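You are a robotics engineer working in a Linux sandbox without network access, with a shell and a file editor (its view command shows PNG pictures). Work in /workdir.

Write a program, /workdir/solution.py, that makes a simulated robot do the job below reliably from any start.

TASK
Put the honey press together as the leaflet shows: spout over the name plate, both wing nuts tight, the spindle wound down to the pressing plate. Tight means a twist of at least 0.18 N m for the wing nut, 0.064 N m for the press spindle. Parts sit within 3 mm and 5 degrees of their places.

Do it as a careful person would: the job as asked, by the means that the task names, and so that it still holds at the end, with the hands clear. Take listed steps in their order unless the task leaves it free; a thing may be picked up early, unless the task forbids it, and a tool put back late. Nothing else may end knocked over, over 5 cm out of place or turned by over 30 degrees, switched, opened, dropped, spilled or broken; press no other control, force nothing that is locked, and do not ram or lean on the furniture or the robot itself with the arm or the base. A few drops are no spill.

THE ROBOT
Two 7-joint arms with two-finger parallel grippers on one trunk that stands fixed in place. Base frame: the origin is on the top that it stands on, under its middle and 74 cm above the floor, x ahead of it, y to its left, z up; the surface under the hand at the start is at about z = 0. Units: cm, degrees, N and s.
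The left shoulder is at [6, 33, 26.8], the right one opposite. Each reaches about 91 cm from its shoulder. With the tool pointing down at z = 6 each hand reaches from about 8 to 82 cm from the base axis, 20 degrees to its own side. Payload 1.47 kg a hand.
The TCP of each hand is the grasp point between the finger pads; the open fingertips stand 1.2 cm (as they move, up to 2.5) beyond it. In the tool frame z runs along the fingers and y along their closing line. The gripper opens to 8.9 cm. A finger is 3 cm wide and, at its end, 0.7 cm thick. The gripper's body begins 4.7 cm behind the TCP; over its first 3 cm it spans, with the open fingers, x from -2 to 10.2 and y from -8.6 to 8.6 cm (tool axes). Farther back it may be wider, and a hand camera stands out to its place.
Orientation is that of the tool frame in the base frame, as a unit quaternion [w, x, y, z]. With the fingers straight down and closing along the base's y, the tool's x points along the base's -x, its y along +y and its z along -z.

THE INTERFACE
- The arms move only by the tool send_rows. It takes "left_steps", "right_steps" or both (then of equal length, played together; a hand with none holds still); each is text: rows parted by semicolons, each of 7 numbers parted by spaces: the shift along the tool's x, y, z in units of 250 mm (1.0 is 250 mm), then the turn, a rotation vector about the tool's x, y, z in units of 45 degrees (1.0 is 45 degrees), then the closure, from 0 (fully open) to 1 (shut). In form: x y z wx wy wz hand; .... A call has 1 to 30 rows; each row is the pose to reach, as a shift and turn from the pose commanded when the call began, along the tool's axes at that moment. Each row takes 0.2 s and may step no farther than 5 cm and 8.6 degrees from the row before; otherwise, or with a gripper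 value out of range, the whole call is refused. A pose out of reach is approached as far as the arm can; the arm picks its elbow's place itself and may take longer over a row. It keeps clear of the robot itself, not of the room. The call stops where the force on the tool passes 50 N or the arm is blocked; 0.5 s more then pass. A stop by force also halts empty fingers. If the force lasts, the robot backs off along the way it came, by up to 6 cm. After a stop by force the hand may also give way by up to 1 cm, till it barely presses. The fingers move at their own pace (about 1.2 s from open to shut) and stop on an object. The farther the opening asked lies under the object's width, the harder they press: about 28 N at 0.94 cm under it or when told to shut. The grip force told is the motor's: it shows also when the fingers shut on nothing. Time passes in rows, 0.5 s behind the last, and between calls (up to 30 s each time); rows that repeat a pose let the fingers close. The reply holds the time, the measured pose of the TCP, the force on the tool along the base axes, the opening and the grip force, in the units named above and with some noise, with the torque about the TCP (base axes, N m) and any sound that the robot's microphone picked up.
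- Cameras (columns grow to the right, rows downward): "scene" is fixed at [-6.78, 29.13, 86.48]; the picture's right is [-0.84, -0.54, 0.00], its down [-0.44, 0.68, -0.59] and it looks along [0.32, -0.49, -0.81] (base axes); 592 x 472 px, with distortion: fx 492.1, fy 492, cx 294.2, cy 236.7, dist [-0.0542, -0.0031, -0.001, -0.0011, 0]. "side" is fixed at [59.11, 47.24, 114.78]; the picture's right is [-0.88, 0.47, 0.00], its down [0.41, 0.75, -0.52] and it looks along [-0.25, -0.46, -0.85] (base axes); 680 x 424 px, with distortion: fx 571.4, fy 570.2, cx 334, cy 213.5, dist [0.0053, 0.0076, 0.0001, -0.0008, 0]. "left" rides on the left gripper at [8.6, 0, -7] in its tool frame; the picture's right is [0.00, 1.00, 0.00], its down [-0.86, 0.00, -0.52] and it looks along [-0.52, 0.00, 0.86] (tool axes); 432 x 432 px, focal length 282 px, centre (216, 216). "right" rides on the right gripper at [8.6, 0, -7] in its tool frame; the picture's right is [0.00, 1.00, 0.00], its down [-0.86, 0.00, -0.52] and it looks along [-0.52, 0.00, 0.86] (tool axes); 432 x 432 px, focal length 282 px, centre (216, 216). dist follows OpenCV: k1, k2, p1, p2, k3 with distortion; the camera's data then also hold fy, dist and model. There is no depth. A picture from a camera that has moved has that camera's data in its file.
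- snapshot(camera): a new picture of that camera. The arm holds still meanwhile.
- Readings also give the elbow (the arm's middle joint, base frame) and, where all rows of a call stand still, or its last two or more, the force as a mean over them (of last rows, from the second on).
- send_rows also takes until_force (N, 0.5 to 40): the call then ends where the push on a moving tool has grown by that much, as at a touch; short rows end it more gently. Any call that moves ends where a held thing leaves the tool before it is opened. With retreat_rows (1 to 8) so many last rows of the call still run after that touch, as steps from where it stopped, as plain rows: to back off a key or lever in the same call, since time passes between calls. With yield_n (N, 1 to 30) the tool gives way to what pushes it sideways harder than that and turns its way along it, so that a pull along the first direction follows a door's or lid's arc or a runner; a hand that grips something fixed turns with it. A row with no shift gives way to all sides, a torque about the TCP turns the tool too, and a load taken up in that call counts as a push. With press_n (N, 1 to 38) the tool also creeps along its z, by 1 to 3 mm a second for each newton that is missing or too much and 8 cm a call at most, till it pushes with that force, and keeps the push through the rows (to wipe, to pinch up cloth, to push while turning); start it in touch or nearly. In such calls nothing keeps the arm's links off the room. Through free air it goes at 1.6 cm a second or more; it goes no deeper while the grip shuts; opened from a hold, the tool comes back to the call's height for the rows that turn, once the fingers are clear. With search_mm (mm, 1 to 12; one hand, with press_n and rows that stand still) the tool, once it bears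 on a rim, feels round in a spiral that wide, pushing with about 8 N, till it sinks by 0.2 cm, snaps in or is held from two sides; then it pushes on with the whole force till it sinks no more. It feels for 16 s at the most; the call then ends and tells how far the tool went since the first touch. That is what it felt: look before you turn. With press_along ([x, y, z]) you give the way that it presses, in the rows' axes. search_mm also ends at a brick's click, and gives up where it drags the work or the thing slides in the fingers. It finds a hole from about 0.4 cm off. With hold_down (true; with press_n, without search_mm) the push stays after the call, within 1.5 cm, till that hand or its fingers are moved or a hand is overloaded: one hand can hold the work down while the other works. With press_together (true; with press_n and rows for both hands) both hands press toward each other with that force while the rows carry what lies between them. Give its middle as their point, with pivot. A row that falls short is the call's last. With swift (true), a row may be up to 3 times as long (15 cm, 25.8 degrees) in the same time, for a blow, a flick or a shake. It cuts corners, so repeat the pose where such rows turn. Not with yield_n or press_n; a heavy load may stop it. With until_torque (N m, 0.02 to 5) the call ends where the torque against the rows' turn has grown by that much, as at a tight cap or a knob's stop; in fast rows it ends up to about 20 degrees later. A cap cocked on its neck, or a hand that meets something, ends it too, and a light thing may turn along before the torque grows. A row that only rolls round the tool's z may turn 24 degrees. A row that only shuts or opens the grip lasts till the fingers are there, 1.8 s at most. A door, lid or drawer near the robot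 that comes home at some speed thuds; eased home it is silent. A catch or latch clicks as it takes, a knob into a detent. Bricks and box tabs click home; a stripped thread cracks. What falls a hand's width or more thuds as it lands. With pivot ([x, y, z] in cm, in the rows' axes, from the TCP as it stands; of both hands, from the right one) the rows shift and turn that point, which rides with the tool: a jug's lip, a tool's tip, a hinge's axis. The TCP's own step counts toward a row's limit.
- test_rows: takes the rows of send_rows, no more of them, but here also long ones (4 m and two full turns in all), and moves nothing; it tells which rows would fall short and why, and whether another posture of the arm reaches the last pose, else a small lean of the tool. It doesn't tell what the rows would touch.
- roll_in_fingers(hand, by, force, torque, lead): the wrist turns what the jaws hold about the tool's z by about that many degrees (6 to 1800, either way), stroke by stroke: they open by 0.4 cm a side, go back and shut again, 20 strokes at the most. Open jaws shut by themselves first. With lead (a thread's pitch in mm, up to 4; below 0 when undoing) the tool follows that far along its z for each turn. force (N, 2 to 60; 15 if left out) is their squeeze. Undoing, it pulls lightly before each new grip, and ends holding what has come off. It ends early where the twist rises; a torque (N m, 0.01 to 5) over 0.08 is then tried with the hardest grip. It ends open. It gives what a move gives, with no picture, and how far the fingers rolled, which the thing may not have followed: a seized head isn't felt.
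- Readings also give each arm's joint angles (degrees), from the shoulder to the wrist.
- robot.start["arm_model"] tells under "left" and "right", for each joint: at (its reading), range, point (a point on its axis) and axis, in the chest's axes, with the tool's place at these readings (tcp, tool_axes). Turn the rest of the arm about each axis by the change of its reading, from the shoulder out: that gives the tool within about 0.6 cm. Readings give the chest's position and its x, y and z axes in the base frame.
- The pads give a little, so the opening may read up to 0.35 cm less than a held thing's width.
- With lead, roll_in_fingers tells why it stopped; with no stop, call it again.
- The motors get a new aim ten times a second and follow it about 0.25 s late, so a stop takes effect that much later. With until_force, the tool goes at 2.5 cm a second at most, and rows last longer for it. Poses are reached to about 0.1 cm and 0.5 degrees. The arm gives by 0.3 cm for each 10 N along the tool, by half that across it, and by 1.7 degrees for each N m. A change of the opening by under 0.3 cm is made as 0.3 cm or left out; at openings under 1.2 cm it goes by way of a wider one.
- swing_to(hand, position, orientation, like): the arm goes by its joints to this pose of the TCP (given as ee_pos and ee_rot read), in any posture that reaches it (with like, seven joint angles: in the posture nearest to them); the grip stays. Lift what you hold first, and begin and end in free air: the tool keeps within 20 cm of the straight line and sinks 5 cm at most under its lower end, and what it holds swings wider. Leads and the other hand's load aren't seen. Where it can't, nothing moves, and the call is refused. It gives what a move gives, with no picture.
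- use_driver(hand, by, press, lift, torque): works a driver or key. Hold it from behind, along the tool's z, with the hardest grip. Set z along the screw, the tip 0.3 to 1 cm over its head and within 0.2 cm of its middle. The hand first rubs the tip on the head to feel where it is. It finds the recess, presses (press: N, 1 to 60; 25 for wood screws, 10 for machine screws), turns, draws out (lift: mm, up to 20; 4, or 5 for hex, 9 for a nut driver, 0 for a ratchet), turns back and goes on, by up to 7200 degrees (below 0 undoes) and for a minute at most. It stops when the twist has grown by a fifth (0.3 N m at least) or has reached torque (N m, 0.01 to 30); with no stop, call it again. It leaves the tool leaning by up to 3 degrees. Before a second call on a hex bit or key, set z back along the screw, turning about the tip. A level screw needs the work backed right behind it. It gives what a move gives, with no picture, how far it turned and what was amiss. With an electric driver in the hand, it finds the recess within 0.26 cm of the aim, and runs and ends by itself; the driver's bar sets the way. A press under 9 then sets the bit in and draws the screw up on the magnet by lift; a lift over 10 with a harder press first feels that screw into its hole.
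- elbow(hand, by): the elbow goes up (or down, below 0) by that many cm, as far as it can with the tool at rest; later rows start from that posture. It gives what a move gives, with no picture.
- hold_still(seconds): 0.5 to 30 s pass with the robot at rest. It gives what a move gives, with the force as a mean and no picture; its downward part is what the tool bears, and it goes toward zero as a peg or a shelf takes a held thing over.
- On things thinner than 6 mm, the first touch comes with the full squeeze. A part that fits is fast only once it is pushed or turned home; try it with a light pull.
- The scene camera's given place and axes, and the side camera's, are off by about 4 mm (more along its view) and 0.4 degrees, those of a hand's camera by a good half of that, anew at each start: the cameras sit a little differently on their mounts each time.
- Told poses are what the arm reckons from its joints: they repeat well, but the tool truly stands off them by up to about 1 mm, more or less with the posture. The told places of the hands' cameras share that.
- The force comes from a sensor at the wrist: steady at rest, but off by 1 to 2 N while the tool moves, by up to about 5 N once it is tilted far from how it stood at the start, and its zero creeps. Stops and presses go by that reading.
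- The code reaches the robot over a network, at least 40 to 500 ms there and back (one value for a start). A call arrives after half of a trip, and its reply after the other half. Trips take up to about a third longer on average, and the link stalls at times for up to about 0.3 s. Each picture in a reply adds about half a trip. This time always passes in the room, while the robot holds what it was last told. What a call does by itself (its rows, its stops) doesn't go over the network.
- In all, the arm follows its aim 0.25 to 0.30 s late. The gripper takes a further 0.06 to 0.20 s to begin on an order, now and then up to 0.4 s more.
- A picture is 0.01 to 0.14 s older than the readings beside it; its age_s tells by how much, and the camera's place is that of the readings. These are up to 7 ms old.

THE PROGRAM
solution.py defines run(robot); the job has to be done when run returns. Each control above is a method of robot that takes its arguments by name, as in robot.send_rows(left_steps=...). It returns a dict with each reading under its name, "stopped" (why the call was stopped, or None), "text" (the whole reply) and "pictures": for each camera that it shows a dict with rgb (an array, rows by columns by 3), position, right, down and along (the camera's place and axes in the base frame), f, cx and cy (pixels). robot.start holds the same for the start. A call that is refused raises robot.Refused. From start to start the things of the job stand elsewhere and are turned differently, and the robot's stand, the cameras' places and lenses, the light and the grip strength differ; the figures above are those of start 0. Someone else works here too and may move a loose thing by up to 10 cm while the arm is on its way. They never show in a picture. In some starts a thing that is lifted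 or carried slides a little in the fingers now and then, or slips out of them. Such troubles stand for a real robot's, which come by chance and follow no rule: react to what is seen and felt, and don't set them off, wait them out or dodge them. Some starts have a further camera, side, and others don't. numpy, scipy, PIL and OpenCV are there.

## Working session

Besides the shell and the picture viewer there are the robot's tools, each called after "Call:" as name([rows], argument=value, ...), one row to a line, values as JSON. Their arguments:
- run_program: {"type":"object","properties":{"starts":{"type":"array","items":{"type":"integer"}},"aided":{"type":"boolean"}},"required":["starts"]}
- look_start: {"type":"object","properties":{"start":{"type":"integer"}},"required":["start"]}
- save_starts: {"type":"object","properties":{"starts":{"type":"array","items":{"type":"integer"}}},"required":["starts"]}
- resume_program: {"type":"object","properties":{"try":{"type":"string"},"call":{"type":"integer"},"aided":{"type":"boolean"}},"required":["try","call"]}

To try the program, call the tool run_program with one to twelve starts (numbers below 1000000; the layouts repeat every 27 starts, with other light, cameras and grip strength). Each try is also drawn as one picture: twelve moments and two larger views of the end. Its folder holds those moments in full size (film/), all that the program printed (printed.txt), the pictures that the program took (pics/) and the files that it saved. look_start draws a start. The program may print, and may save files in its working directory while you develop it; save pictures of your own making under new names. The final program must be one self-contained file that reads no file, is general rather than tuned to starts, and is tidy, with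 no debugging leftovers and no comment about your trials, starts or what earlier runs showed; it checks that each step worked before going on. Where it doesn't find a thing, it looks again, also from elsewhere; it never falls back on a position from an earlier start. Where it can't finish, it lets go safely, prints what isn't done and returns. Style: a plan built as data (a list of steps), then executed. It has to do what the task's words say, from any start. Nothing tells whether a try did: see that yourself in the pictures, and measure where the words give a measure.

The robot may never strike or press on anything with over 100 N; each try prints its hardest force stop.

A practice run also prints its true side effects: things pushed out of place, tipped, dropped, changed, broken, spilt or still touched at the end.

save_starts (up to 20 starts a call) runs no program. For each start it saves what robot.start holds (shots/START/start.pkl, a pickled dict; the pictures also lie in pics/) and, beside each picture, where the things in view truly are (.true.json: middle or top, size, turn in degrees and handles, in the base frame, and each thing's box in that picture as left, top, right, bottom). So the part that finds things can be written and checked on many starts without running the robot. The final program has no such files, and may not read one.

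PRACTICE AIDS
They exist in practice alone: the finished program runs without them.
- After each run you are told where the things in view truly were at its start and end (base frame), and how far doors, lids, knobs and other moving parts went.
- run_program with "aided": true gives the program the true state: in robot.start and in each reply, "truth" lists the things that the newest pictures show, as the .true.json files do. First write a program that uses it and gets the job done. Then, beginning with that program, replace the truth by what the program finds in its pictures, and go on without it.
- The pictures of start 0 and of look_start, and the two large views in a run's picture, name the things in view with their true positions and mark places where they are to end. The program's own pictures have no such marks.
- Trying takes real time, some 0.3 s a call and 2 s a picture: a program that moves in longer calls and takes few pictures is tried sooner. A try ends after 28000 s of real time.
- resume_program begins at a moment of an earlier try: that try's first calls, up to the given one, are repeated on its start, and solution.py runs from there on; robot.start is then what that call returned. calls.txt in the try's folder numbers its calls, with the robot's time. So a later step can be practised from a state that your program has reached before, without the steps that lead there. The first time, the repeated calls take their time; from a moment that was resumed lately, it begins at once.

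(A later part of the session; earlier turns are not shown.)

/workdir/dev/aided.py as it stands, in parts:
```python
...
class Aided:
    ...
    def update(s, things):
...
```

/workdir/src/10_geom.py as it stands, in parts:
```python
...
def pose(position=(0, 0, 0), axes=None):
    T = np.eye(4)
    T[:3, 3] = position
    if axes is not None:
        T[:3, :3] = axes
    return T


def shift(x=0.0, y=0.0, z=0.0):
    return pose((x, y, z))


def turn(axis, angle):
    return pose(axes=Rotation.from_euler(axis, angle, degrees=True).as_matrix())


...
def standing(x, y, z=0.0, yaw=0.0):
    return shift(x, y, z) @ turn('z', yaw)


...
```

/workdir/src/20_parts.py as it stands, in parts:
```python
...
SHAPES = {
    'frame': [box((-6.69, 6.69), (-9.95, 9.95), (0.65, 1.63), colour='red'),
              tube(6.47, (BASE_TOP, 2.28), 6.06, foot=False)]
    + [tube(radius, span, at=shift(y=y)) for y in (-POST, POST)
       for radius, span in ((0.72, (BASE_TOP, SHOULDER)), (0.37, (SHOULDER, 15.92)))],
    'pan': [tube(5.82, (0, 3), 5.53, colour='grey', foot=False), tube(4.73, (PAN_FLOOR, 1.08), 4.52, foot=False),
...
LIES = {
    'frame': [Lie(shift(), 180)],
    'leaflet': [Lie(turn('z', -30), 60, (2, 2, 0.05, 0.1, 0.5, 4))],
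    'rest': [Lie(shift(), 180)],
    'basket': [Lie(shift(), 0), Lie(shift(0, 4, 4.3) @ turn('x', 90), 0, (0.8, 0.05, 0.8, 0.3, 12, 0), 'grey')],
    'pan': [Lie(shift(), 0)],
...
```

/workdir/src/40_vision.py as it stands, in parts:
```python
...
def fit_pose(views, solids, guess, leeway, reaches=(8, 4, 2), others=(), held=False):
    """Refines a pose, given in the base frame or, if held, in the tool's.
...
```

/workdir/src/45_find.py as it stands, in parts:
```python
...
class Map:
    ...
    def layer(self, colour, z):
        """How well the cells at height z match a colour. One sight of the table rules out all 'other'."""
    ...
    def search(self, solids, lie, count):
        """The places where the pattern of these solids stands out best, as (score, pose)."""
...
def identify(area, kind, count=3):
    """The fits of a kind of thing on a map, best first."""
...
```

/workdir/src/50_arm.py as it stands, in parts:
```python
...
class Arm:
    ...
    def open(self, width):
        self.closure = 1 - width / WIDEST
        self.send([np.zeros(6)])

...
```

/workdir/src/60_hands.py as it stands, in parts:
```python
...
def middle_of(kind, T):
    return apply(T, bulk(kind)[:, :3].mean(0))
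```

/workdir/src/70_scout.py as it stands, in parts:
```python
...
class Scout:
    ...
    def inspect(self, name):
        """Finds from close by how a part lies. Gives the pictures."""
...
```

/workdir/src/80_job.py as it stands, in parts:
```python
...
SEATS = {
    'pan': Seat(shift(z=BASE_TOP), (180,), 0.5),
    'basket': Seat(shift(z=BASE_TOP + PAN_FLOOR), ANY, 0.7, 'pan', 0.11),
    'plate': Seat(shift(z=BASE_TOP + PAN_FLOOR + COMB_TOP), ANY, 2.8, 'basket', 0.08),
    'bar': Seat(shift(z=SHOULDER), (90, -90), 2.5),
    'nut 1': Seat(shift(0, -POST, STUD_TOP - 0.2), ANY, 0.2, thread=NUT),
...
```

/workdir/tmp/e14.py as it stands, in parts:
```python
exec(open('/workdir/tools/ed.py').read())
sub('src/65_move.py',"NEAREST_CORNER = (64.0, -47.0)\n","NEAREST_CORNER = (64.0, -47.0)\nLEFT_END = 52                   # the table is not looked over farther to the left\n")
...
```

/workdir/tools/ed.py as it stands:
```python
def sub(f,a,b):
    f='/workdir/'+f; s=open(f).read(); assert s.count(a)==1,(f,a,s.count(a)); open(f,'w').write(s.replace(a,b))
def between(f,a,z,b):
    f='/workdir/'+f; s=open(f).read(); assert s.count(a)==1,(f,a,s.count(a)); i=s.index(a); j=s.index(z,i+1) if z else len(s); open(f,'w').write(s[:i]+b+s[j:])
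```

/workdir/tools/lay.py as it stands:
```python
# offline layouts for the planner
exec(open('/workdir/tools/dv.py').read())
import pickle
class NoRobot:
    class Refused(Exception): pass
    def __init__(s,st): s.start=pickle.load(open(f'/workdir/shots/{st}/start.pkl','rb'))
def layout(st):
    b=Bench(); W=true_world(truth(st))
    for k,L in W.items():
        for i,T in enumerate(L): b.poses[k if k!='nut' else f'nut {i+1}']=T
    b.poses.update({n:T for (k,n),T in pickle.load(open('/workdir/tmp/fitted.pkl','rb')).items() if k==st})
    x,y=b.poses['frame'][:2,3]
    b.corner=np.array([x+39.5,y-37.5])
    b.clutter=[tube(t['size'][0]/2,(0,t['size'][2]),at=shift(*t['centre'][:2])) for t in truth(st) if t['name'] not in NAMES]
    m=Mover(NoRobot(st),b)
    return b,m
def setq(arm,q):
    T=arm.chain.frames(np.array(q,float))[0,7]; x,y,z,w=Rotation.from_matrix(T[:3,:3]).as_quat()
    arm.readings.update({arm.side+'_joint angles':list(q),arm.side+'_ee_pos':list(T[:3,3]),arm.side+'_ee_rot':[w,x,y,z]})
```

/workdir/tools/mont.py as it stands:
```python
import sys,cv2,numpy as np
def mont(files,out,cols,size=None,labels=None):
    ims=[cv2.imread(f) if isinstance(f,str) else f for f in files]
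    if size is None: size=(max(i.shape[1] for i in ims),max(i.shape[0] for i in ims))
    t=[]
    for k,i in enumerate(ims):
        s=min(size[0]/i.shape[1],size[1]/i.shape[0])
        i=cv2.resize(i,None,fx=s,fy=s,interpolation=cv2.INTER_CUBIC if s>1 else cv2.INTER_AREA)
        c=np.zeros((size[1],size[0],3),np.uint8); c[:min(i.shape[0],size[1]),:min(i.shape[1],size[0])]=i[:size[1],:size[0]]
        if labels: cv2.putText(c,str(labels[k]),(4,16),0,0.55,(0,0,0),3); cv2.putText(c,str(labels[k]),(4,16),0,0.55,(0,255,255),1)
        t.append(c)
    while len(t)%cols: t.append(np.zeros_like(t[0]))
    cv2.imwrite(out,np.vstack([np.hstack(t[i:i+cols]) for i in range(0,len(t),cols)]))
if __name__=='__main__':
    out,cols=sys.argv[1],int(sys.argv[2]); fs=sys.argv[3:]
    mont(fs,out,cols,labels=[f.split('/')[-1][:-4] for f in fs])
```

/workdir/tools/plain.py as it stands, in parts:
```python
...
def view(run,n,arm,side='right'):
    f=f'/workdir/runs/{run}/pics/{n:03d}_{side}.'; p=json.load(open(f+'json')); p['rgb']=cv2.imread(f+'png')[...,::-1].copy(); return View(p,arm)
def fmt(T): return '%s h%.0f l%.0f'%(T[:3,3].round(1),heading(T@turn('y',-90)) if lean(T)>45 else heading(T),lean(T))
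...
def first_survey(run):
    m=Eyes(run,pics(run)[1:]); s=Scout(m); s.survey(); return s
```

```bash
cd /workdir && P=runs/043_start382/pics && python3 tools/mont.py tmp/m.png 3 $P/268_right.png $P/294_right.png $P/299_right.png $P/462_right.png $P/467_right.png $P/475_right.png $P/478_right.png $P/527_right.png $P/533_right.png && sed -n '205,232p;424,446p' runs/043_start382/calls.txt | tr '\n' ';'
```

```text
205 404.0 s send_rows;206 406.8 s send_rows;207 407.8 s send_rows;208 409.1 s hold_still;209 409.4 s snapshot;210 416.6 s send_rows;211 417.9 s hold_still;212 418.1 s snapshot;213 419.4 s send_rows;214 420.4 s send_rows;215 421.4 s send_rows;216 422.4 s send_rows;217 425.3 s send_rows;218 427.4 s send_rows;219 429.3 s send_rows;220 430.6 s hold_still;221 433.9 s send_rows;222 436.2 s hold_still;223 437.8 s send_rows;224 440.1 s hold_still;225 442.1 s send_rows;226 445.8 s swing_to;227 446.8 s send_rows;228 447.8 s send_rows;229 449.1 s hold_still;230 449.4 s snapshot;231 453.3 s swing_to;232 456.8 s swing_to;424 792.2 s swing_to;425 793.2 s send_rows;426 794.5 s hold_still;427 794.8 s snapshot;428 801.3 s send_rows;429 802.6 s hold_still;430 802.9 s snapshot;431 804.0 s send_rows;432 805.1 s send_rows;433 808.5 s send_rows;434 811.0 s send_rows;435 812.2 s hold_still;436 814.5 s hold_still;437 816.1 s send_rows;438 818.8 s send_rows;439 821.0 s hold_still;440 822.9 s send_rows;441 825.6 s send_rows;442 826.6 s send_rows;443 827.6 s send_rows;444 828.9 s hold_still;445 829.2 s snapshot;446 833.3 s swing_to;
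```

View /workdir/tmp/m.png

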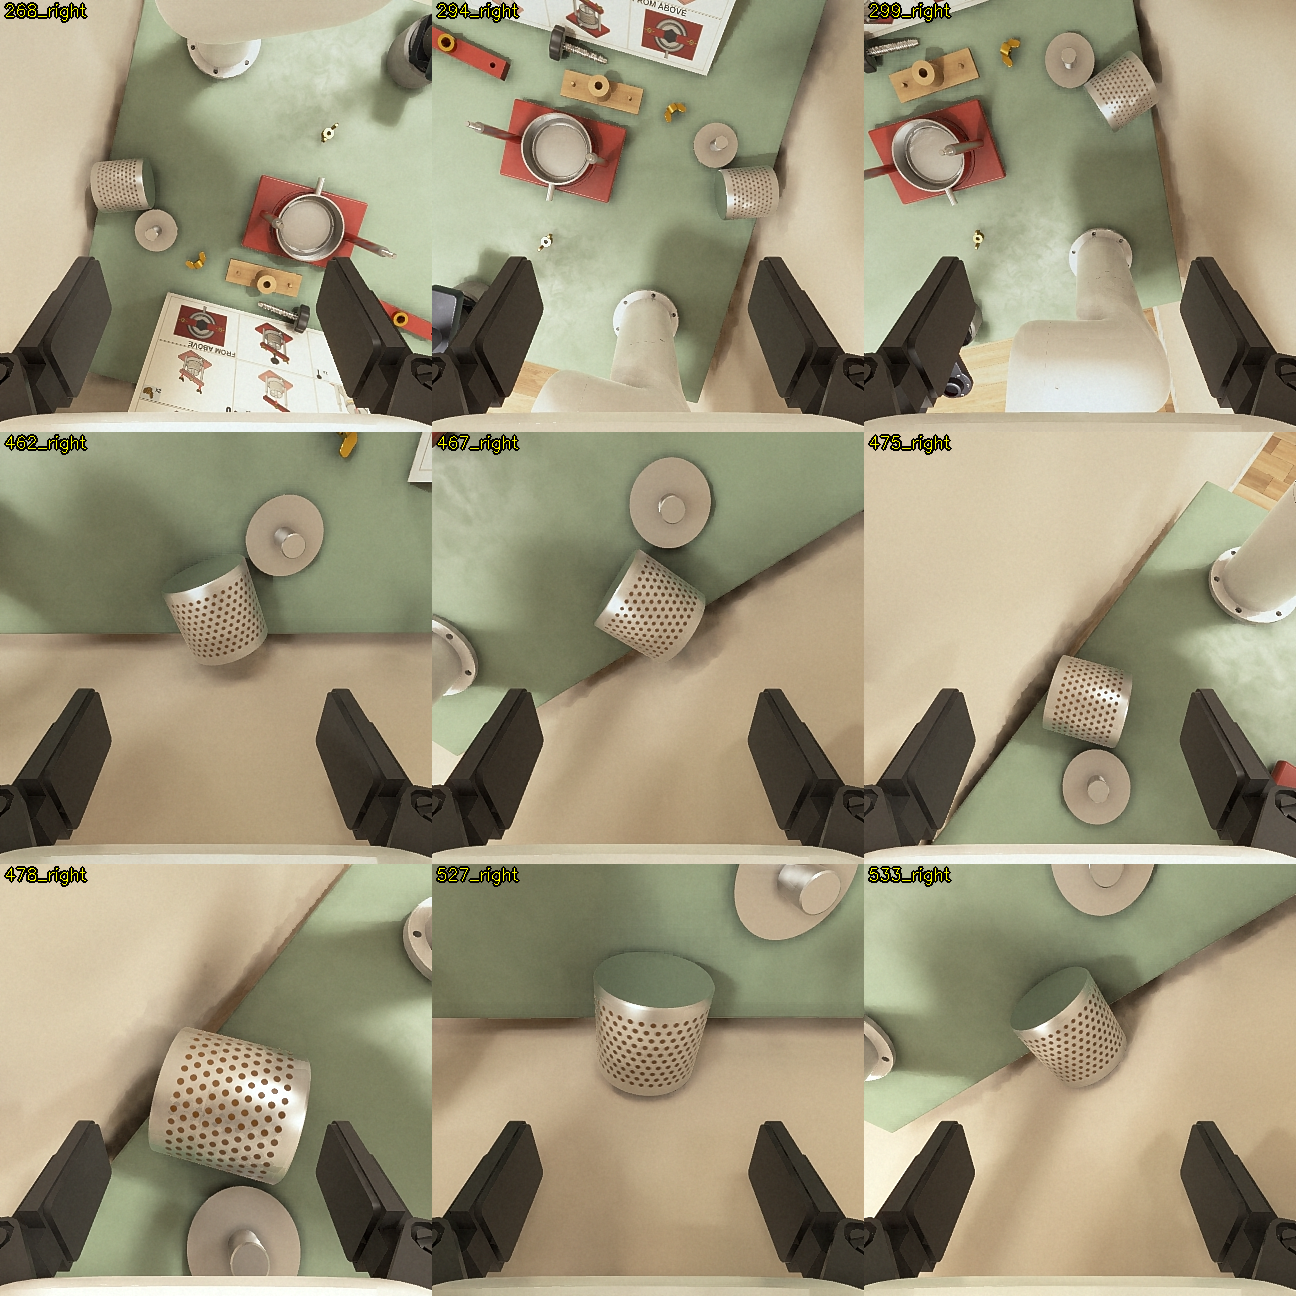

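```bash
cd /workdir && sed -n 1,58p src/40_vision.py && cat > tmp/b2.py <<'E'
exec(open('/workdir/tools/plain.py').read())
import time,pickle
run='043_start382'
s=first_survey(run); arm=s.mover.arms[0]
print(s.bench.corner,{n:fmt(T) for n,T in s.poses.items()})
s.poses['pan']=s.poses['frame']@SEATS['pan'].at@turn('z',180); s.mounted.add('pan')
G=[[268,274,280,285,294,299],[327,332,337,343,349,354],[377,384,389,394,402,407],[428,435,440,446,451,456],[494,500,507,512,517,522],[544,550,555,560,570,575],[631,637,642,647,652,657]]
for g in G:
    V=[view(run,n,arm) for n in g]
    keep=dict(s.poses)
    for n in ('basket','plate','bar','nut 1','nut 2','spindle'): s.poses.pop(n,None)
    area=s.area(V,0.4)
    print(g[0],[(fmt(shift(*middle_of('basket',x.pose))@pose(axes=x.pose[:3,:3])),round(float(x.score),2),round(float(x.support),2),x.count) for x in identify(area,'basket',4)[:6]],flush=True)
    if g[0] in(268,494):
        cv2.imwrite(f'tmp/l{g[0]}.png',cv2.resize(np.uint8(255*np.hstack([area.layer('grey',4.5),area.layer('other',4.5),area.layer('other',0)]).clip(0,1)),None,fx=2,fy=2))
    s.poses.update(keep)
E
python3 tmp/b2.py && python3 -c "
import cv2,numpy as np
a=cv2.imread('tmp/l268.png');b=cv2.imread('tmp/l494.png');cv2.imwrite('tmp/m.png',np.vstack([a,b]))"
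```

```text
# ---------------------------------------------------------------------------- pictures

HUES = np.linspace(-0.6, 0.6, 61)   # bins for the logarithms of red and of blue over green


def pick_up(image, pixels):
    """The image's values at an array of pixel places, which has three axes."""
    pixels = np.float32(pixels)
    return cv2.remap(image, pixels[..., 0], pixels[..., 1], cv2.INTER_LINEAR, borderMode=cv2.BORDER_REPLICATE)


def ramp(value, low, high):
    return np.clip((value - low) / (high - low), 0, 1)


def sort_colours(rgb, hues):
    """How well each pixel matches each colour, judged against the green of the table.

    Whatever the camera's cast, that is the commonest greenish hue in the running count of its hues.
    """
    rgb = cv2.GaussianBlur(rgb, (0, 0), 0.8)
    red, green, blue = np.log(rgb + 8).transpose(2, 0, 1)
    a, b, unclipped = red - green, blue - green, ramp(rgb[..., ::2].max(2), 248, 238)
    weights = unclipped * ramp(a + b, 0.1, -0.25) ** 2
    hues += np.histogram2d(a.ravel(), b.ravel(), (HUES, HUES), weights=weights.ravel())[0]
    usual_a, usual_b = HUES[list(np.unravel_index(ndimage.gaussian_filter(hues, 1.5).argmax(), hues.shape))] + 0.01
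    a, b = a - usual_a, b - usual_b
    greenish = (np.abs(a + b + 0.05) < 0.13) & (np.abs(a) < 0.2)
    a, b, light = (v - np.median(v[greenish] if greenish.any() else v) for v in (a, b, green))
    table = ramp(a + b, 0.14, 0.08) * ramp(b, -0.22, -0.12) * unclipped
    grey = (1 - table) * ramp(a, 0.28, 0.2) * ramp(b, -0.1, -0.03)
    amber = ramp(b, -0.24, -0.4)
    wood = ramp(a, 0.14, 0.2) * ramp(b, -0.04, -0.1) * (1 - amber)
    return {'table': table, 'other': 1 - table, 'grey': grey, 'black': grey * ramp(light, -0.15, -0.45),
            'amber': amber, 'wood': wood, 'yellow': amber + wood, 'red': ramp(a, 0.2, 0.35) * ramp(b, -0.18, -0.08)}


def stencil(shape, outlines):
    """A mask that is 1 within the hull of each set of pixel places."""
    mask = np.zeros(shape, np.uint8)
    for outline in outlines:
        cv2.fillConvexPoly(mask, cv2.convexHull(np.int32(np.clip(outline, -3000, 3000) * 16)), 1, shift=4)
    return mask


class View:
    """A picture from a hand camera, with the place that it was taken from."""

    def __init__(self, picture, arm):
        self.arm = arm
        self.rgb = np.float32(picture['rgb'])
        axes = Rotation.from_matrix(np.array([picture['right'], picture['down'], picture['along']]).T).as_matrix()
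        self.told = pose(picture['position'], axes)
        self.tool = self.told @ inverse(CAMERA)
        self.focal, self.middle = picture['f'], np.array([picture['cx'], picture['cy']]) - 0.5
        self.size = np.array(self.rgb.shape[1::-1])
        smooth = cv2.GaussianBlur(self.rgb, (0, 0), 0.6)
[ 71.6 -48. ] {'frame': '[ 32.9 -10.6   0. ] h0 l0', 'leaflet': '[ 61.8 -10.6   0.1] h0 l2', 'rest': '[ 44.8 -14.7   0. ] h92 l0', 'basket': '[ 28.6 -30.    0.1] h0 l0', 'pan': '[25.5 15.3 -0. ] h132 l0', 'plate': '[ 41.2 -36.6   0.1] h0 l0', 'bar': '[45.3 11.8 -0. ] h80 l0', 'spindle': '[ 49.8 -14.3   0.5] h90 l76', 'nut 1': '[ 45.6 -26.9   1. ] h-131 l91', 'nut 2': '[ 18.1 -10.9   1. ] h-23 l91'}
268 [('[ 71.5 -36.8   4.3] h85 l90', 0.57, 0.41, 59), ('[27.6 40.9  4.3] h-176 l90', 0.59, 0.29, 103), ('[ 32.5 -10.9   4.3] h-155 l90', 0.48, 0.33, 342), ('[39.9 37.1  4.3] h-141 l90', 0.45, 0.28, 134), ('[ 43.  -14.2   4. ] h0 l0', 0.31, 0.2, 423), ('[ 42.3 -18.1   4. ] h0 l0', 0.26, 0.18, 380)]
327 [('[27.  41.1  4.3] h18 l90', 0.63, 0.3, 68), ('[ 32.9 -11.1   4.3] h-176 l90', 0.47, 0.34, 250), ('[ 32.8 -10.8   4.3] h169 l90', 0.48, 0.31, 207), ('[38.9 36.7  4.3] h-21 l90', 0.49, 0.27, 58), ('[ 42.9 -15.3   4. ] h0 l0', 0.31, 0.19, 426), ('[ 43.5 -17.9   4. ] h0 l0', 0.28, 0.16, 411)]
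377 [('[71.8 14.8  4.3] h91 l90', 0.47, 0.39, 52), ('[26.9 41.   4.3] h173 l90', 0.58, 0.3, 91), ('[ 32.6 -10.    4.3] h2 l90', 0.49, 0.33, 298), ('[40.1 36.8  4.3] h102 l90', 0.44, 0.27, 200), ('[44.2 52.2  4. ] h-0 l0', 0.33, 0.21, 35), ('[ 43.3 -14.4   4. ] h-0 l0', 0.3, 0.21, 435)]
428 [('[ 34.2 -42.7   4.3] h-70 l90', 0.47, 0.52, 412), ('[26.6 40.8  4.3] h5 l90', 0.63, 0.28, 101), ('[ 32.7 -10.7   4.2] h19 l90', 0.48, 0.33, 326), ('[39.6 36.8  4.3] h-175 l90', 0.49, 0.26, 126), ('[ 42.5 -13.4   4. ] h0 l0', 0.3, 0.21, 409)]
494 [('[ 32.8 -10.4   4.3] h178 l90', 0.48, 0.35, 223), ('[27.2 40.8  4.3] h-127 l90', 0.61, 0.27, 109), ('[ 32.7 -11.    4.3] h180 l90', 0.47, 0.33, 238), ('[40.9 36.5  4.3] h121 l90', 0.5, 0.27, 199), ('[ 42.9 -15.1   4. ] h-0 l0', 0.32, 0.18, 424), ('[ 44.  -18.9   4. ] h0 l0', 0.28, 0.16, 411)]
544 [('[27.1 41.   4.3] h170 l90', 0.56, 0.29, 76), ('[ 41.4 -36.9   4.3] h97 l90', 0.48, 0.18, 209), ('[ 41.7 -36.7   4.3] h125 l90', 0.48, 0.17, 244), ('[ 41.3 -36.9   4.3] h-92 l90', 0.48, 0.16, 303), ('[ 43.  -14.1   4. ] h-0 l0', 0.31, 0.22, 410), ('[44.1 52.3  4. ] h0 l0', 0.34, 0.16, 57)]
631 [('[ 31.4 -47.    4.3] h85 l90', 0.49, 0.39, 248), ('[27.  41.   4.3] h0 l90', 0.57, 0.31, 112), ('[ 32.9 -10.    4.3] h2 l90', 0.49, 0.32, 204), ('[39.3 36.   4.3] h-180 l90', 0.5, 0.29, 134), ('[ 43.4 -15.2   4. ] h0 l0', 0.32, 0.19, 461), ('[ 42.9 -19.3   4. ] h0 l0', 0.23, 0.16, 437)]
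```

View /workdir/tmp/m.png

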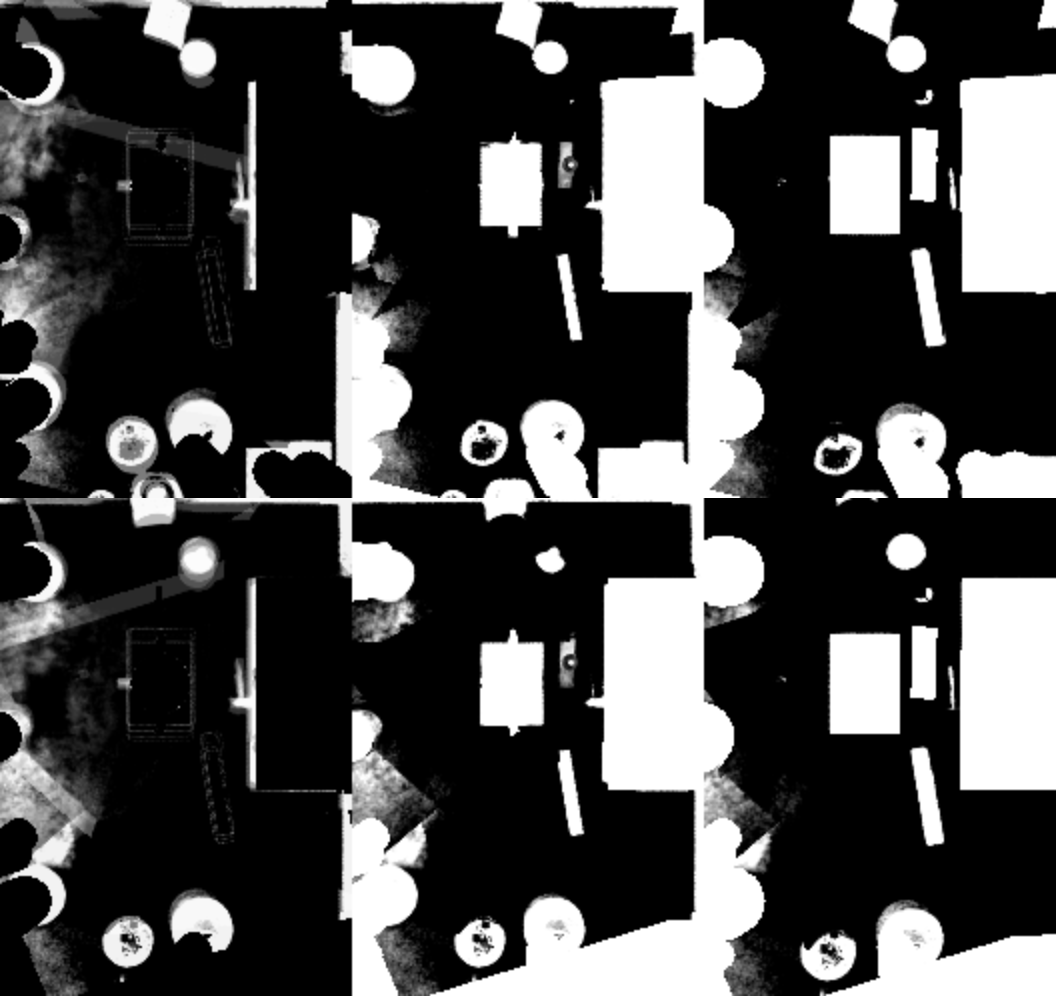

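```bash
cd /workdir && cat tmp/z2.py && cat tools/fake.py | head -90 && cat dev/toss.py
```

```text
# dead-zone map: z2.py <seed> <kind> [near]  or  z2.py redo <file> ; prints the errand found for random lying poses
import sys; _argv=sys.argv; sys.argv=sys.argv[:1]
exec(open('/workdir/tools/fake.py').read().replace("if __name__=='__main__':","if False:"))
JOBS={}
def setup(st,name):
    if (st,name) in JOBS: return JOBS[st,name]
    r=Fake(st); job=r.job=Job(r); r.true,_=layout(st); r.out=[]; r.step=''
    for a in job.mover.arms: r.setq(a.side,PARKED[a.side]); a.rest(); a.aim=a.tool
    job.bench.corner=r.true.corner.copy(); job.poses.update({k:v.copy() for k,v in r.true.poses.items()}); job.bench.clutter=r.true.clutter; job.scout.calibrated=set(job.mover.arms)
    for part in itertools.takewhile(lambda p:p!=name,SEATS): job.poses[part]=SEATS[part].place(job.poses,SEATS[part].yaws[0])
    JOBS[st,name]=job
    return job
def lying(name,x,y,yaw,roll):
    if name=='spindle': return standing(x,y,0,yaw)@(shift(0,5,0.42)@turn('x',76.5)@turn('z',30) if roll<100 else shift(z=9.1)@turn('x',180))
    if name=='nut 2' and roll>100: return standing(x,y,0,yaw)@shift(0,0.9,1.45)@turn('x',roll)
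    if name=='nut 2': return standing(x,y,0,yaw)@shift(0,1.1,0.89)@turn('x',90)@turn('z',roll)
    return standing(x,y,0,yaw)
def test(st,name,x,y,yaw,roll):
    job=setup(st,name); job.poses[name]=T=lying(name,x,y,yaw,roll); t=time.process_time(); e=job.thoroughly(job.next_errand,name)
    print(st,name.replace(' ','_'),'%.1f %.1f %.0f %.1f'%(x,y,yaw,roll),('%s %.1f %.1f %s lean %.0f'%(e.arm.side,e.cost,e.sequel,'rough' if e.grip.rough else 'fine',180-lean(T@e.grip.at))+(' w%.1f to lean %.0f hand %.0f'%(e.grip.width,lean(e.stages[-1]),180-lean(e.stages[-1]@e.grip.at)) if e.stages else '')) if e else 'none 99 99 -','%.0fs'%(time.process_time()-t),flush=True)
    return e
if __name__=='__main__':
  if _argv[1]=='redo':
    for l in open(_argv[2]):
      w=l.split()
      if w[6]=='none' or float(w[8])>=60: test(int(w[0]),w[1].replace('_',' '),*map(float,w[2:6]))
    sys.exit()
  rng=np.random.default_rng(int(_argv[1])); name=_argv[2].replace('_',' '); near=float(_argv[3]) if len(_argv)>3 else 99
  while True:
    st=int(rng.choice((10,12,3,7,16))); job=setup(st,name); F=job.poses['frame'][:2,3]
    x,y=rng.uniform(6,56),rng.uniform(job.bench.corner[1],F[1]+25); yaw=rng.uniform(0,360); roll=rng.choice([0,18.5,-18.5]) if name!='spindle' else rng.choice([0]*6+[180]); roll=float(_argv[4]) if len(_argv)>4 else roll; T=lying(name,x,y,yaw,roll)
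    P=apply(T,bulk(kind_of(name))[:,:3]); R=bulk(kind_of(name))[:,3]; S=job.bench.things([name])+job.scout.robot
    gap=min((s.distance(P)-R).min() for s in S); wall=(P[:,1]-R).min()-job.bench.corner[1]
    if gap<-0.1 or wall<-1.5 or (abs(x-F[0])<7 and abs(y-F[1])<10) or min(gap,wall)>near: continue
    test(st,name,x,y,yaw,roll)
# kinematic dry run of the whole job on a layout (no vision, no contact)
exec(open('/workdir/tools/lay.py').read())
import time
class Fake:
    class Refused(Exception): pass
    def __init__(s,st):
        s.start=pickle.load(open(f'/workdir/shots/{st}/start.pkl','rb')); s.r={k:v for k,v in s.start.items() if k.startswith(('left_','right_'))}; s.n=0; s.job=None; s.worst=9; s.swings=0
    def arm(s,side): return s.job.mover.arms[side=='left']
    def setq(s,side,q):
        T=s.arm(side).chain.frames(q)[0,7]; x,y,z,w=Rotation.from_matrix(T[:3,:3]).as_quat()
        s.r.update({side+'_joint angles':list(q),side+'_ee_pos':list(T[:3,3]),side+'_ee_rot':[w,x,y,z]})
    def reply(s): s.n+=1; return dict(s.r,stopped=None)
    def watch(s,side,q):
        a=s.arm(side); B=a.chain.body(q,s.r[side+'_gripper_width']); B=B[len(a.chain.spheres[0]):]
        g=room_gap(B[None,:,:3],B[:,3],s.true.solids()[1:3]+shape_of('leaflet',s.true.poses['leaflet'])+s.true.clutter)[0]
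        if g<s.worst and s.n>6: s.worst=g; s.where=s.step+side[0]+str(s.n)
    def send_rows(s,**kw):
        side='left' if 'left_steps' in kw else 'right'; a=s.arm(side); q=a.joints[None]; T0=a.tool; prev=T0
        for row in kw[side+'_steps'].split(';'):
            v=np.array(row.split(),float); T=T0@nudge(np.r_[v[:3]*25,v[3:6]*45]); d,an=apart(prev,T); prev=T
            assert d<=5 and (an<=8.6 or (an<=24 and not v[:5].any())),(d,an)
            q,miss=a.chain.track(q,T[None],3); q=np.clip(q,*a.chain.limits); s.watch(side,q[0])
        s.setq(side,q[0]); w=WIDEST*(1-v[6]); s.r[side+'_gripper_width']=w if w>0.01 else s.width
        return s.reply()
    def swing_to(s,hand,like,**kw):
        for q in np.linspace(s.arm(hand).joints,like,12): s.watch(hand,q)
        s.setq(hand,np.array(like)); s.swings+=1; return s.reply()
    def hold_still(s,**kw): return s.reply()
class V:
    def __init__(s,arm): s.arm=arm
    def inside(s,*a): return True
    def sees(s,*a): return np.ones(1)
Arm.picture=lambda s: V(s)
Scout.refit=lambda s,name,*a,**k: s.poses[name]
Scout.in_hand=lambda s,*a,**k: None
Scout.see_press=lambda s,*a,**k: dict(s.poses)
Scout.inspect=lambda s,name: s.close_views(name,NEAR[kind_of(name)])[1]
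Job.review=lambda s: s.scout.close_views('plate',32)
def insert(s,arm,place,search):
    arm.move(place@inverse(arm.load))
    if SEATS[arm.held].thread: arm.orbit((arm.tool@arm.load)[:3,3],FIRST_TURN,0,5)
    return True
Job.insert=insert
def screw_down(s,name):
    arm,last=s.reach_round(name); T=s.poses[name]; arm.orbit(T[:3,3],wrap(heading(T)-last-90)+90,0); arm.roll(-180); T[2,3]=SEATS[name].thread.end; s.mover.rise(arm)
Job.screw_down=screw_down
_clasp=Job.clasp
def clasp(s,arm,name,grip):
    arm.robot.width=grip.width; arm.robot.out.append('%s%s%d'%(name[0]+name[-1],arm.side[0].upper(),180-lean(arm.tool))+('(w%.1f)'%grip.width if (name in SMALL and grip.width<3.9 and grip.width!=1.8 or name=='basket' and grip.width<1) else '')); _clasp(s,arm,name,grip)
Job.clasp=clasp
def set_down(s,arm,goal):
    arm.move(goal@inverse(arm.load)); n=arm.held; T0=s.poses[n]; s.let_go(arm); T=s.poses[n]; arm.robot.out.append('>%.0f/%.0fcm/up%.0f'%(lean(T),apart(T0,T)[0],s.lift))
    if lean(T)<35: s.poses[n]=standing(*T[:2,3],0,heading(T))
    elif n[:3]=='nut' and abs(T[2,0])<.1: s.poses[n]=T@turn('z',18.5)
Job.set_down=set_down
_re=Job.run_errand
def run_errand(s,name,e):
    s.lift=e.stages[0][2,3]-s.poses[name][2,3] if e.stages else 0; s.mover.arms[0].robot.out.append('c%.0f+%.0f'%(e.cost,e.sequel)); _re(s,name,e)
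Job.run_errand=run_errand
def dry(st,verbose=False):
    r=Fake(st); job=r.job=Job(r); r.true,_=layout(st); r.out=[]; t0=time.time(); r.step='prepare'
    for a in job.mover.arms: r.setq(a.side,a.joints); a.rest()
    try:
        for a in job.mover.arms: a.move(shift(z=max(0,38-a.tool[2,3]))@a.tool)
        arm=job.mover.arms[0]; n=0
        for x,y,az in STATIONS:
            with contextlib.suppress(NoRoom):
                job.mover.look(arm,(x,max(y,job.bench.corner[1]+15),0),{52:0,46:1},{24:0,12:.7},around(az)); n+=1
                job.bench.corner=r.true.corner.copy()
        job.poses['frame']=F=r.true.poses['frame']
        for az in (-90,0,90,180):
            with contextlib.suppress(NoRoom): job.mover.look(arm,apply(F,np.array([0,0,4])),{30:0,35:1},{0:0,10:1},around(az)); n+=10
        r.out+=['views%d'%n]*(n<46); job.poses.update({k:v.copy() for k,v in r.true.poses.items()}); job.bench.clutter=r.true.clutter; job.scout.calibrated=set(job.mover.arms)
        for step in PLAN[1:]:
            r.step=step.title; t1=time.time(); r.out+=['|']*(step.parts==('pan',))
            getattr(job,step.action.__name__)(*step.parts)
            if verbose: print(step.title,'%.1fs'%(time.time()-t1),r.n,arm.joints)
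    except Setback as e: r.out.append('FAIL %s: %s'%(r.step,e))
    print(st,'%.0fs calls %d swings %d gap %.1f(%s)'%(time.time()-t0,r.n,r.swings,r.worst,r.where[-12:]),' '.join(r.out),flush=True)
    return job
if __name__=='__main__':
    for st in map(int,sys.argv[1:]): dry(st,'QUIET' not in os.environ)
def why(job,name,grips):
    T=job.poses[name]; high=lifted(T,bulk(kind_of(name)),job.bench.travel_height()); print(name,T[:3,3],'lean %.0f roll %.0f axis %.0f'%(lean(T),np.degrees(np.arcsin(T[2,0])),heading(T@turn('y',-90))))
    for g in grips:
        op=(g.opening,g.width); tools=sampled([[high@g.at,T@g.at]],1)[0]; out=[]
        for arm in job.mover.arms:
            room=job.mover.room(arm,op,[name]); gap=room.hand_gap(tools)
            if arm.side=='right':
                S={'table':room.solids[:1],'wall':room.solids[1:3],'clutter':job.bench.clutter,**{n:shape_of(n,P) for n,P in job.poses.items() if n!=name}}

# ---- development: leaves parts in fallen states on purpose, then goes on with the plan
def toss(job, name, attitudes):
    job.scout.inspect(name); kind, T = kind_of(name), job.poses[name]
    if kind == 'basket':
        grips = [Grip(pinch((0, 0, 6.6), a, tilt, 1.0, 8.6), 8.6, WIDEST, 0, beside) for a in (0, 180) for tilt in (-15, -30, 0, 15, 30, 45) for beside in (3.2, -3.2)]
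    elif kind == 'plate':
        grips = [Grip(pinch((0, 0, 3.8), a, tilt, 1.0, 2.2), 2.2, 4.2, 0) for a in (0, 180) for tilt in (-15, -30, -40, 30, 45, 55)]
    else:
        grips = rough_grips(kind, T) + righting_grips(kind, T) if lean(T) > 25 else upright_grips(kind) + rough_grips(kind, T)
    spots = [(g, c - 0.1 * np.linalg.norm(g[:3, 3] - T[:3, 3])) for g, c in job.free_spots(name, attitudes)]
    e = job.errand_to_spot(name, grips, spots)
    log('TOSS', name, bool(e))
    if e: job.run_errand(name, e)
def toss_bar(job):
    job.scout.inspect('bar'); T = job.poses['bar']
    if lean(T) < 25: toss(job, 'bar', [turn('x', a) for a in (70, -70, 62, -62)]); job.scout.inspect('bar'); T = job.poses['bar']
    toss(job, 'bar', [turn('x', math.copysign(a, T[2, 1])) for a in (160, 150, 145)])
def toss_spindle(job):
    job.scout.inspect('spindle'); T = job.poses['spindle']
    if lean(T) < 25: toss(job, 'spindle', [turn('x', a) for a in (70, -70, 60, -60)]); job.scout.inspect('spindle'); T = job.poses['spindle']
    roll = np.degrees(np.arctan2(T[2, 0], T[2, 1]))
    toss(job, 'spindle', [turn('x', a) @ turn('z', roll) for a in (170, 162, 155)])
def look_at(job, name):
    job.scout.survey(); job.scout.inspect(name)
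PLAN[1:1] = [Step('toss basket', lambda job: toss(job, 'basket', [turn('x', a) for a in (85, -85, 80, -80, 75, -75)]), (), 2, False), Step('look', look_at, ('basket',), 1, False),
            Step('toss spindle', toss_spindle, (), 2, False), Step('look', look_at, ('spindle',), 1, False),
            Step('toss bar', lambda job: toss(job, 'bar', [turn('x', a) for a in (80, -80, 72, -72, 66, -66)]), (), 2, False), Step('look', look_at, ('bar',), 1, False)]
```

```bash
cd /workdir && export OMP_NUM_THREADS=1 && python3 - <<'E'
exec(open('/workdir/tools/ed.py').read())
sub('tmp/z2.py',"    if name=='spindle': return","    if name=='basket': return standing(x,y,0,yaw)@LIES['basket'][1].at\n    if name=='spindle': return")
E
(timeout 200 python3 tmp/z2.py 1 basket 1.0 > tmp/zb1.txt 2>&1 &) 
cat > tmp/b3.py <<'E'
exec(open('/workdir/tools/plain.py').read())
import time,pickle
run='043_start382'
s=first_survey(run); arm=s.mover.arms[0]
s.poses['pan']=s.poses['frame']@SEATS['pan'].at@turn('z',180); s.mounted.add('pan')
def mid(T): return fmt(shift(*middle_of('basket',T))@pose(axes=T[:3,:3]))
G=[[268,274,280,285,294,299],[327,332,337,343,349,354],[377,384,389,394,402,407],[494,500,507,512,517,522],[544,550,555,560,570,575],[631,637,642,647,652,657]]
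for g in G:
    V=[view(run,n,arm) for n in g]
    keep=dict(s.poses)
    for n in ('basket','plate','bar','nut 1','nut 2','spindle'): s.poses.pop(n,None)
    area=s.area(V,0.4); t=time.time()
    print(g[0],[(round(float(sc),2),middle_of('basket',T)[:2].round(0).tolist()) for sc,T in area.search(SHAPES['basket'],LIES['basket'][1],14)])
    s.poses.update(keep)
for g,T in (([462,467],standing(34.2,-42.7,0,20)),([527,533],standing(31.6,-45.4,0,-5)),([527,533],standing(31.4,-47,0,175))):
    V=[view(run,n,arm) for n in g]
    s.poses['basket']=T@LIES['basket'][1].at; s.close_views=lambda n,d:(middle_of('basket',s.poses[n]),V)
    f=fit_pose(V,SHAPES['basket'],s.poses['basket'],(0.25,0.25,0.2,1.5,1.5,6),(12,5,2),[]); print(g,mid(s.poses['basket']),'->',mid(f.pose),f.support,f.count)
    area=s.area(V,0.3,middle_of('basket',s.poses['basket']),18,['basket'])
    print([(mid(x.pose),round(float(x.score),2),round(float(x.support),2),x.count) for x in identify(area,'basket',2)])
    try: s.inspect('basket'); print('ok',mid(s.poses['basket']))
    except Setback as e: print(e)
E
python3 tmp/b3.py; cat tmp/zb1.txt
```

```text
268 [(0.59, [27.0, 40.0]), (0.57, [71.0, -37.0]), (0.48, [33.0, -10.0]), (0.45, [39.0, 35.0]), (0.45, [71.0, 15.0]), (0.42, [39.0, -36.0]), (0.42, [42.0, 36.0]), (0.4, [34.0, -43.0]), (0.37, [71.0, 43.0]), (0.36, [10.0, 28.0]), (0.32, [61.0, 43.0]), (0.29, [61.0, -47.0]), (0.28, [35.0, 52.0]), (0.26, [6.0, 13.0])]
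327 [(0.63, [27.0, 41.0]), (0.49, [40.0, 36.0]), (0.48, [33.0, -9.0]), (0.47, [33.0, -11.0]), (0.44, [42.0, 36.0]), (0.4, [34.0, -43.0]), (0.39, [71.0, 30.0]), (0.37, [11.0, 25.0]), (0.36, [40.0, -35.0]), (0.31, [12.0, 21.0]), (0.28, [7.0, 6.0]), (0.28, [71.0, 23.0]), (0.26, [10.0, 31.0]), (0.26, [71.0, -45.0])]
377 [(0.58, [27.0, 40.0]), (0.49, [33.0, -10.0]), (0.47, [71.0, 15.0]), (0.44, [39.0, 36.0]), (0.42, [39.0, -36.0]), (0.42, [42.0, 37.0]), (0.41, [34.0, -43.0]), (0.38, [71.0, -41.0]), (0.37, [71.0, -37.0]), (0.37, [71.0, 43.0]), (0.36, [10.0, 28.0]), (0.33, [30.0, 52.0]), (0.32, [32.0, 52.0]), (0.31, [35.0, 52.0])]
494 [(0.61, [27.0, 41.0]), (0.5, [40.0, 35.0]), (0.48, [33.0, -11.0]), (0.47, [33.0, -9.0]), (0.46, [31.0, -46.0]), (0.45, [42.0, 36.0]), (0.42, [41.0, -35.0]), (0.4, [71.0, 31.0]), (0.39, [71.0, -36.0]), (0.38, [11.0, 25.0]), (0.36, [12.0, 21.0]), (0.29, [7.0, 6.0]), (0.28, [71.0, 27.0]), (0.25, [71.0, 16.0])]
544 [(0.56, [27.0, 40.0]), (0.48, [39.0, -36.0]), (0.48, [40.0, -36.0]), (0.48, [40.0, -36.0]), (0.48, [41.0, -36.0]), (0.48, [39.0, 36.0]), (0.48, [31.0, -46.0]), (0.47, [71.0, 15.0]), (0.47, [33.0, -10.0]), (0.43, [42.0, 36.0]), (0.39, [71.0, 43.0]), (0.35, [10.0, 28.0]), (0.33, [71.0, -37.0]), (0.33, [71.0, -37.0])]
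631 [(0.57, [27.0, 40.0]), (0.5, [40.0, 36.0]), (0.49, [33.0, -10.0]), (0.49, [31.0, -46.0]), (0.46, [40.0, -35.0]), (0.46, [40.0, -35.0]), (0.46, [41.0, -35.0]), (0.45, [42.0, 36.0]), (0.39, [71.0, 22.0]), (0.39, [71.0, 22.0]), (0.39, [71.0, 23.0]), (0.39, [71.0, 23.0]), (0.39, [11.0, 25.0]), (0.35, [12.0, 22.0])]
[462, 467] [ 34.2 -42.7   4.3] h-70 l90 -> [ 34.2 -42.7   4.4] h-69 l90 0.5052905740311873 423
[('[ 33.6 -42.4   4.3] h13 l90', 0.34, 0.36, 192), ('[ 41.1 -37.1   4.3] h-167 l90', 0.42, 0.22, 187)]
ok [ 34.2 -42.7   4.4] h-69 l90
[527, 533] [ 31.6 -45.4   4.3] h-95 l90 -> [ 31.5 -45.5   4.4] h-95 l91 0.4384370663244348 505
[('[ 31.4 -47.7   4.4] h85 l89', 0.28, 0.3, 293), ('[ 17.5 -47.5   4.3] h60 l90', 0.38, 0.05, 217)]
ok [ 31.5 -45.5   4.4] h-95 l91
[527, 533] [ 31.4 -47.    4.3] h85 l90 -> [ 31.4 -47.1   4.4] h85 l89 0.28646293664671 299
[('[ 30.6 -46.1   4.4] h-19 l90', 0.28, 0.28, 196), ('[ 17.3 -48.4   4.3] h143 l90', 0.39, 0.08, 192)]
the basket is no longer where it was
3 basket 53.5 -39.0 342 18.5 right 19.3 15.9 rough lean 50 w8.0 to lean 90 hand 50 3s
7 basket 18.2 -36.9 26 -18.5 right 15.3 14.6 rough lean 38 w8.0 to lean 90 hand 38 8s
```

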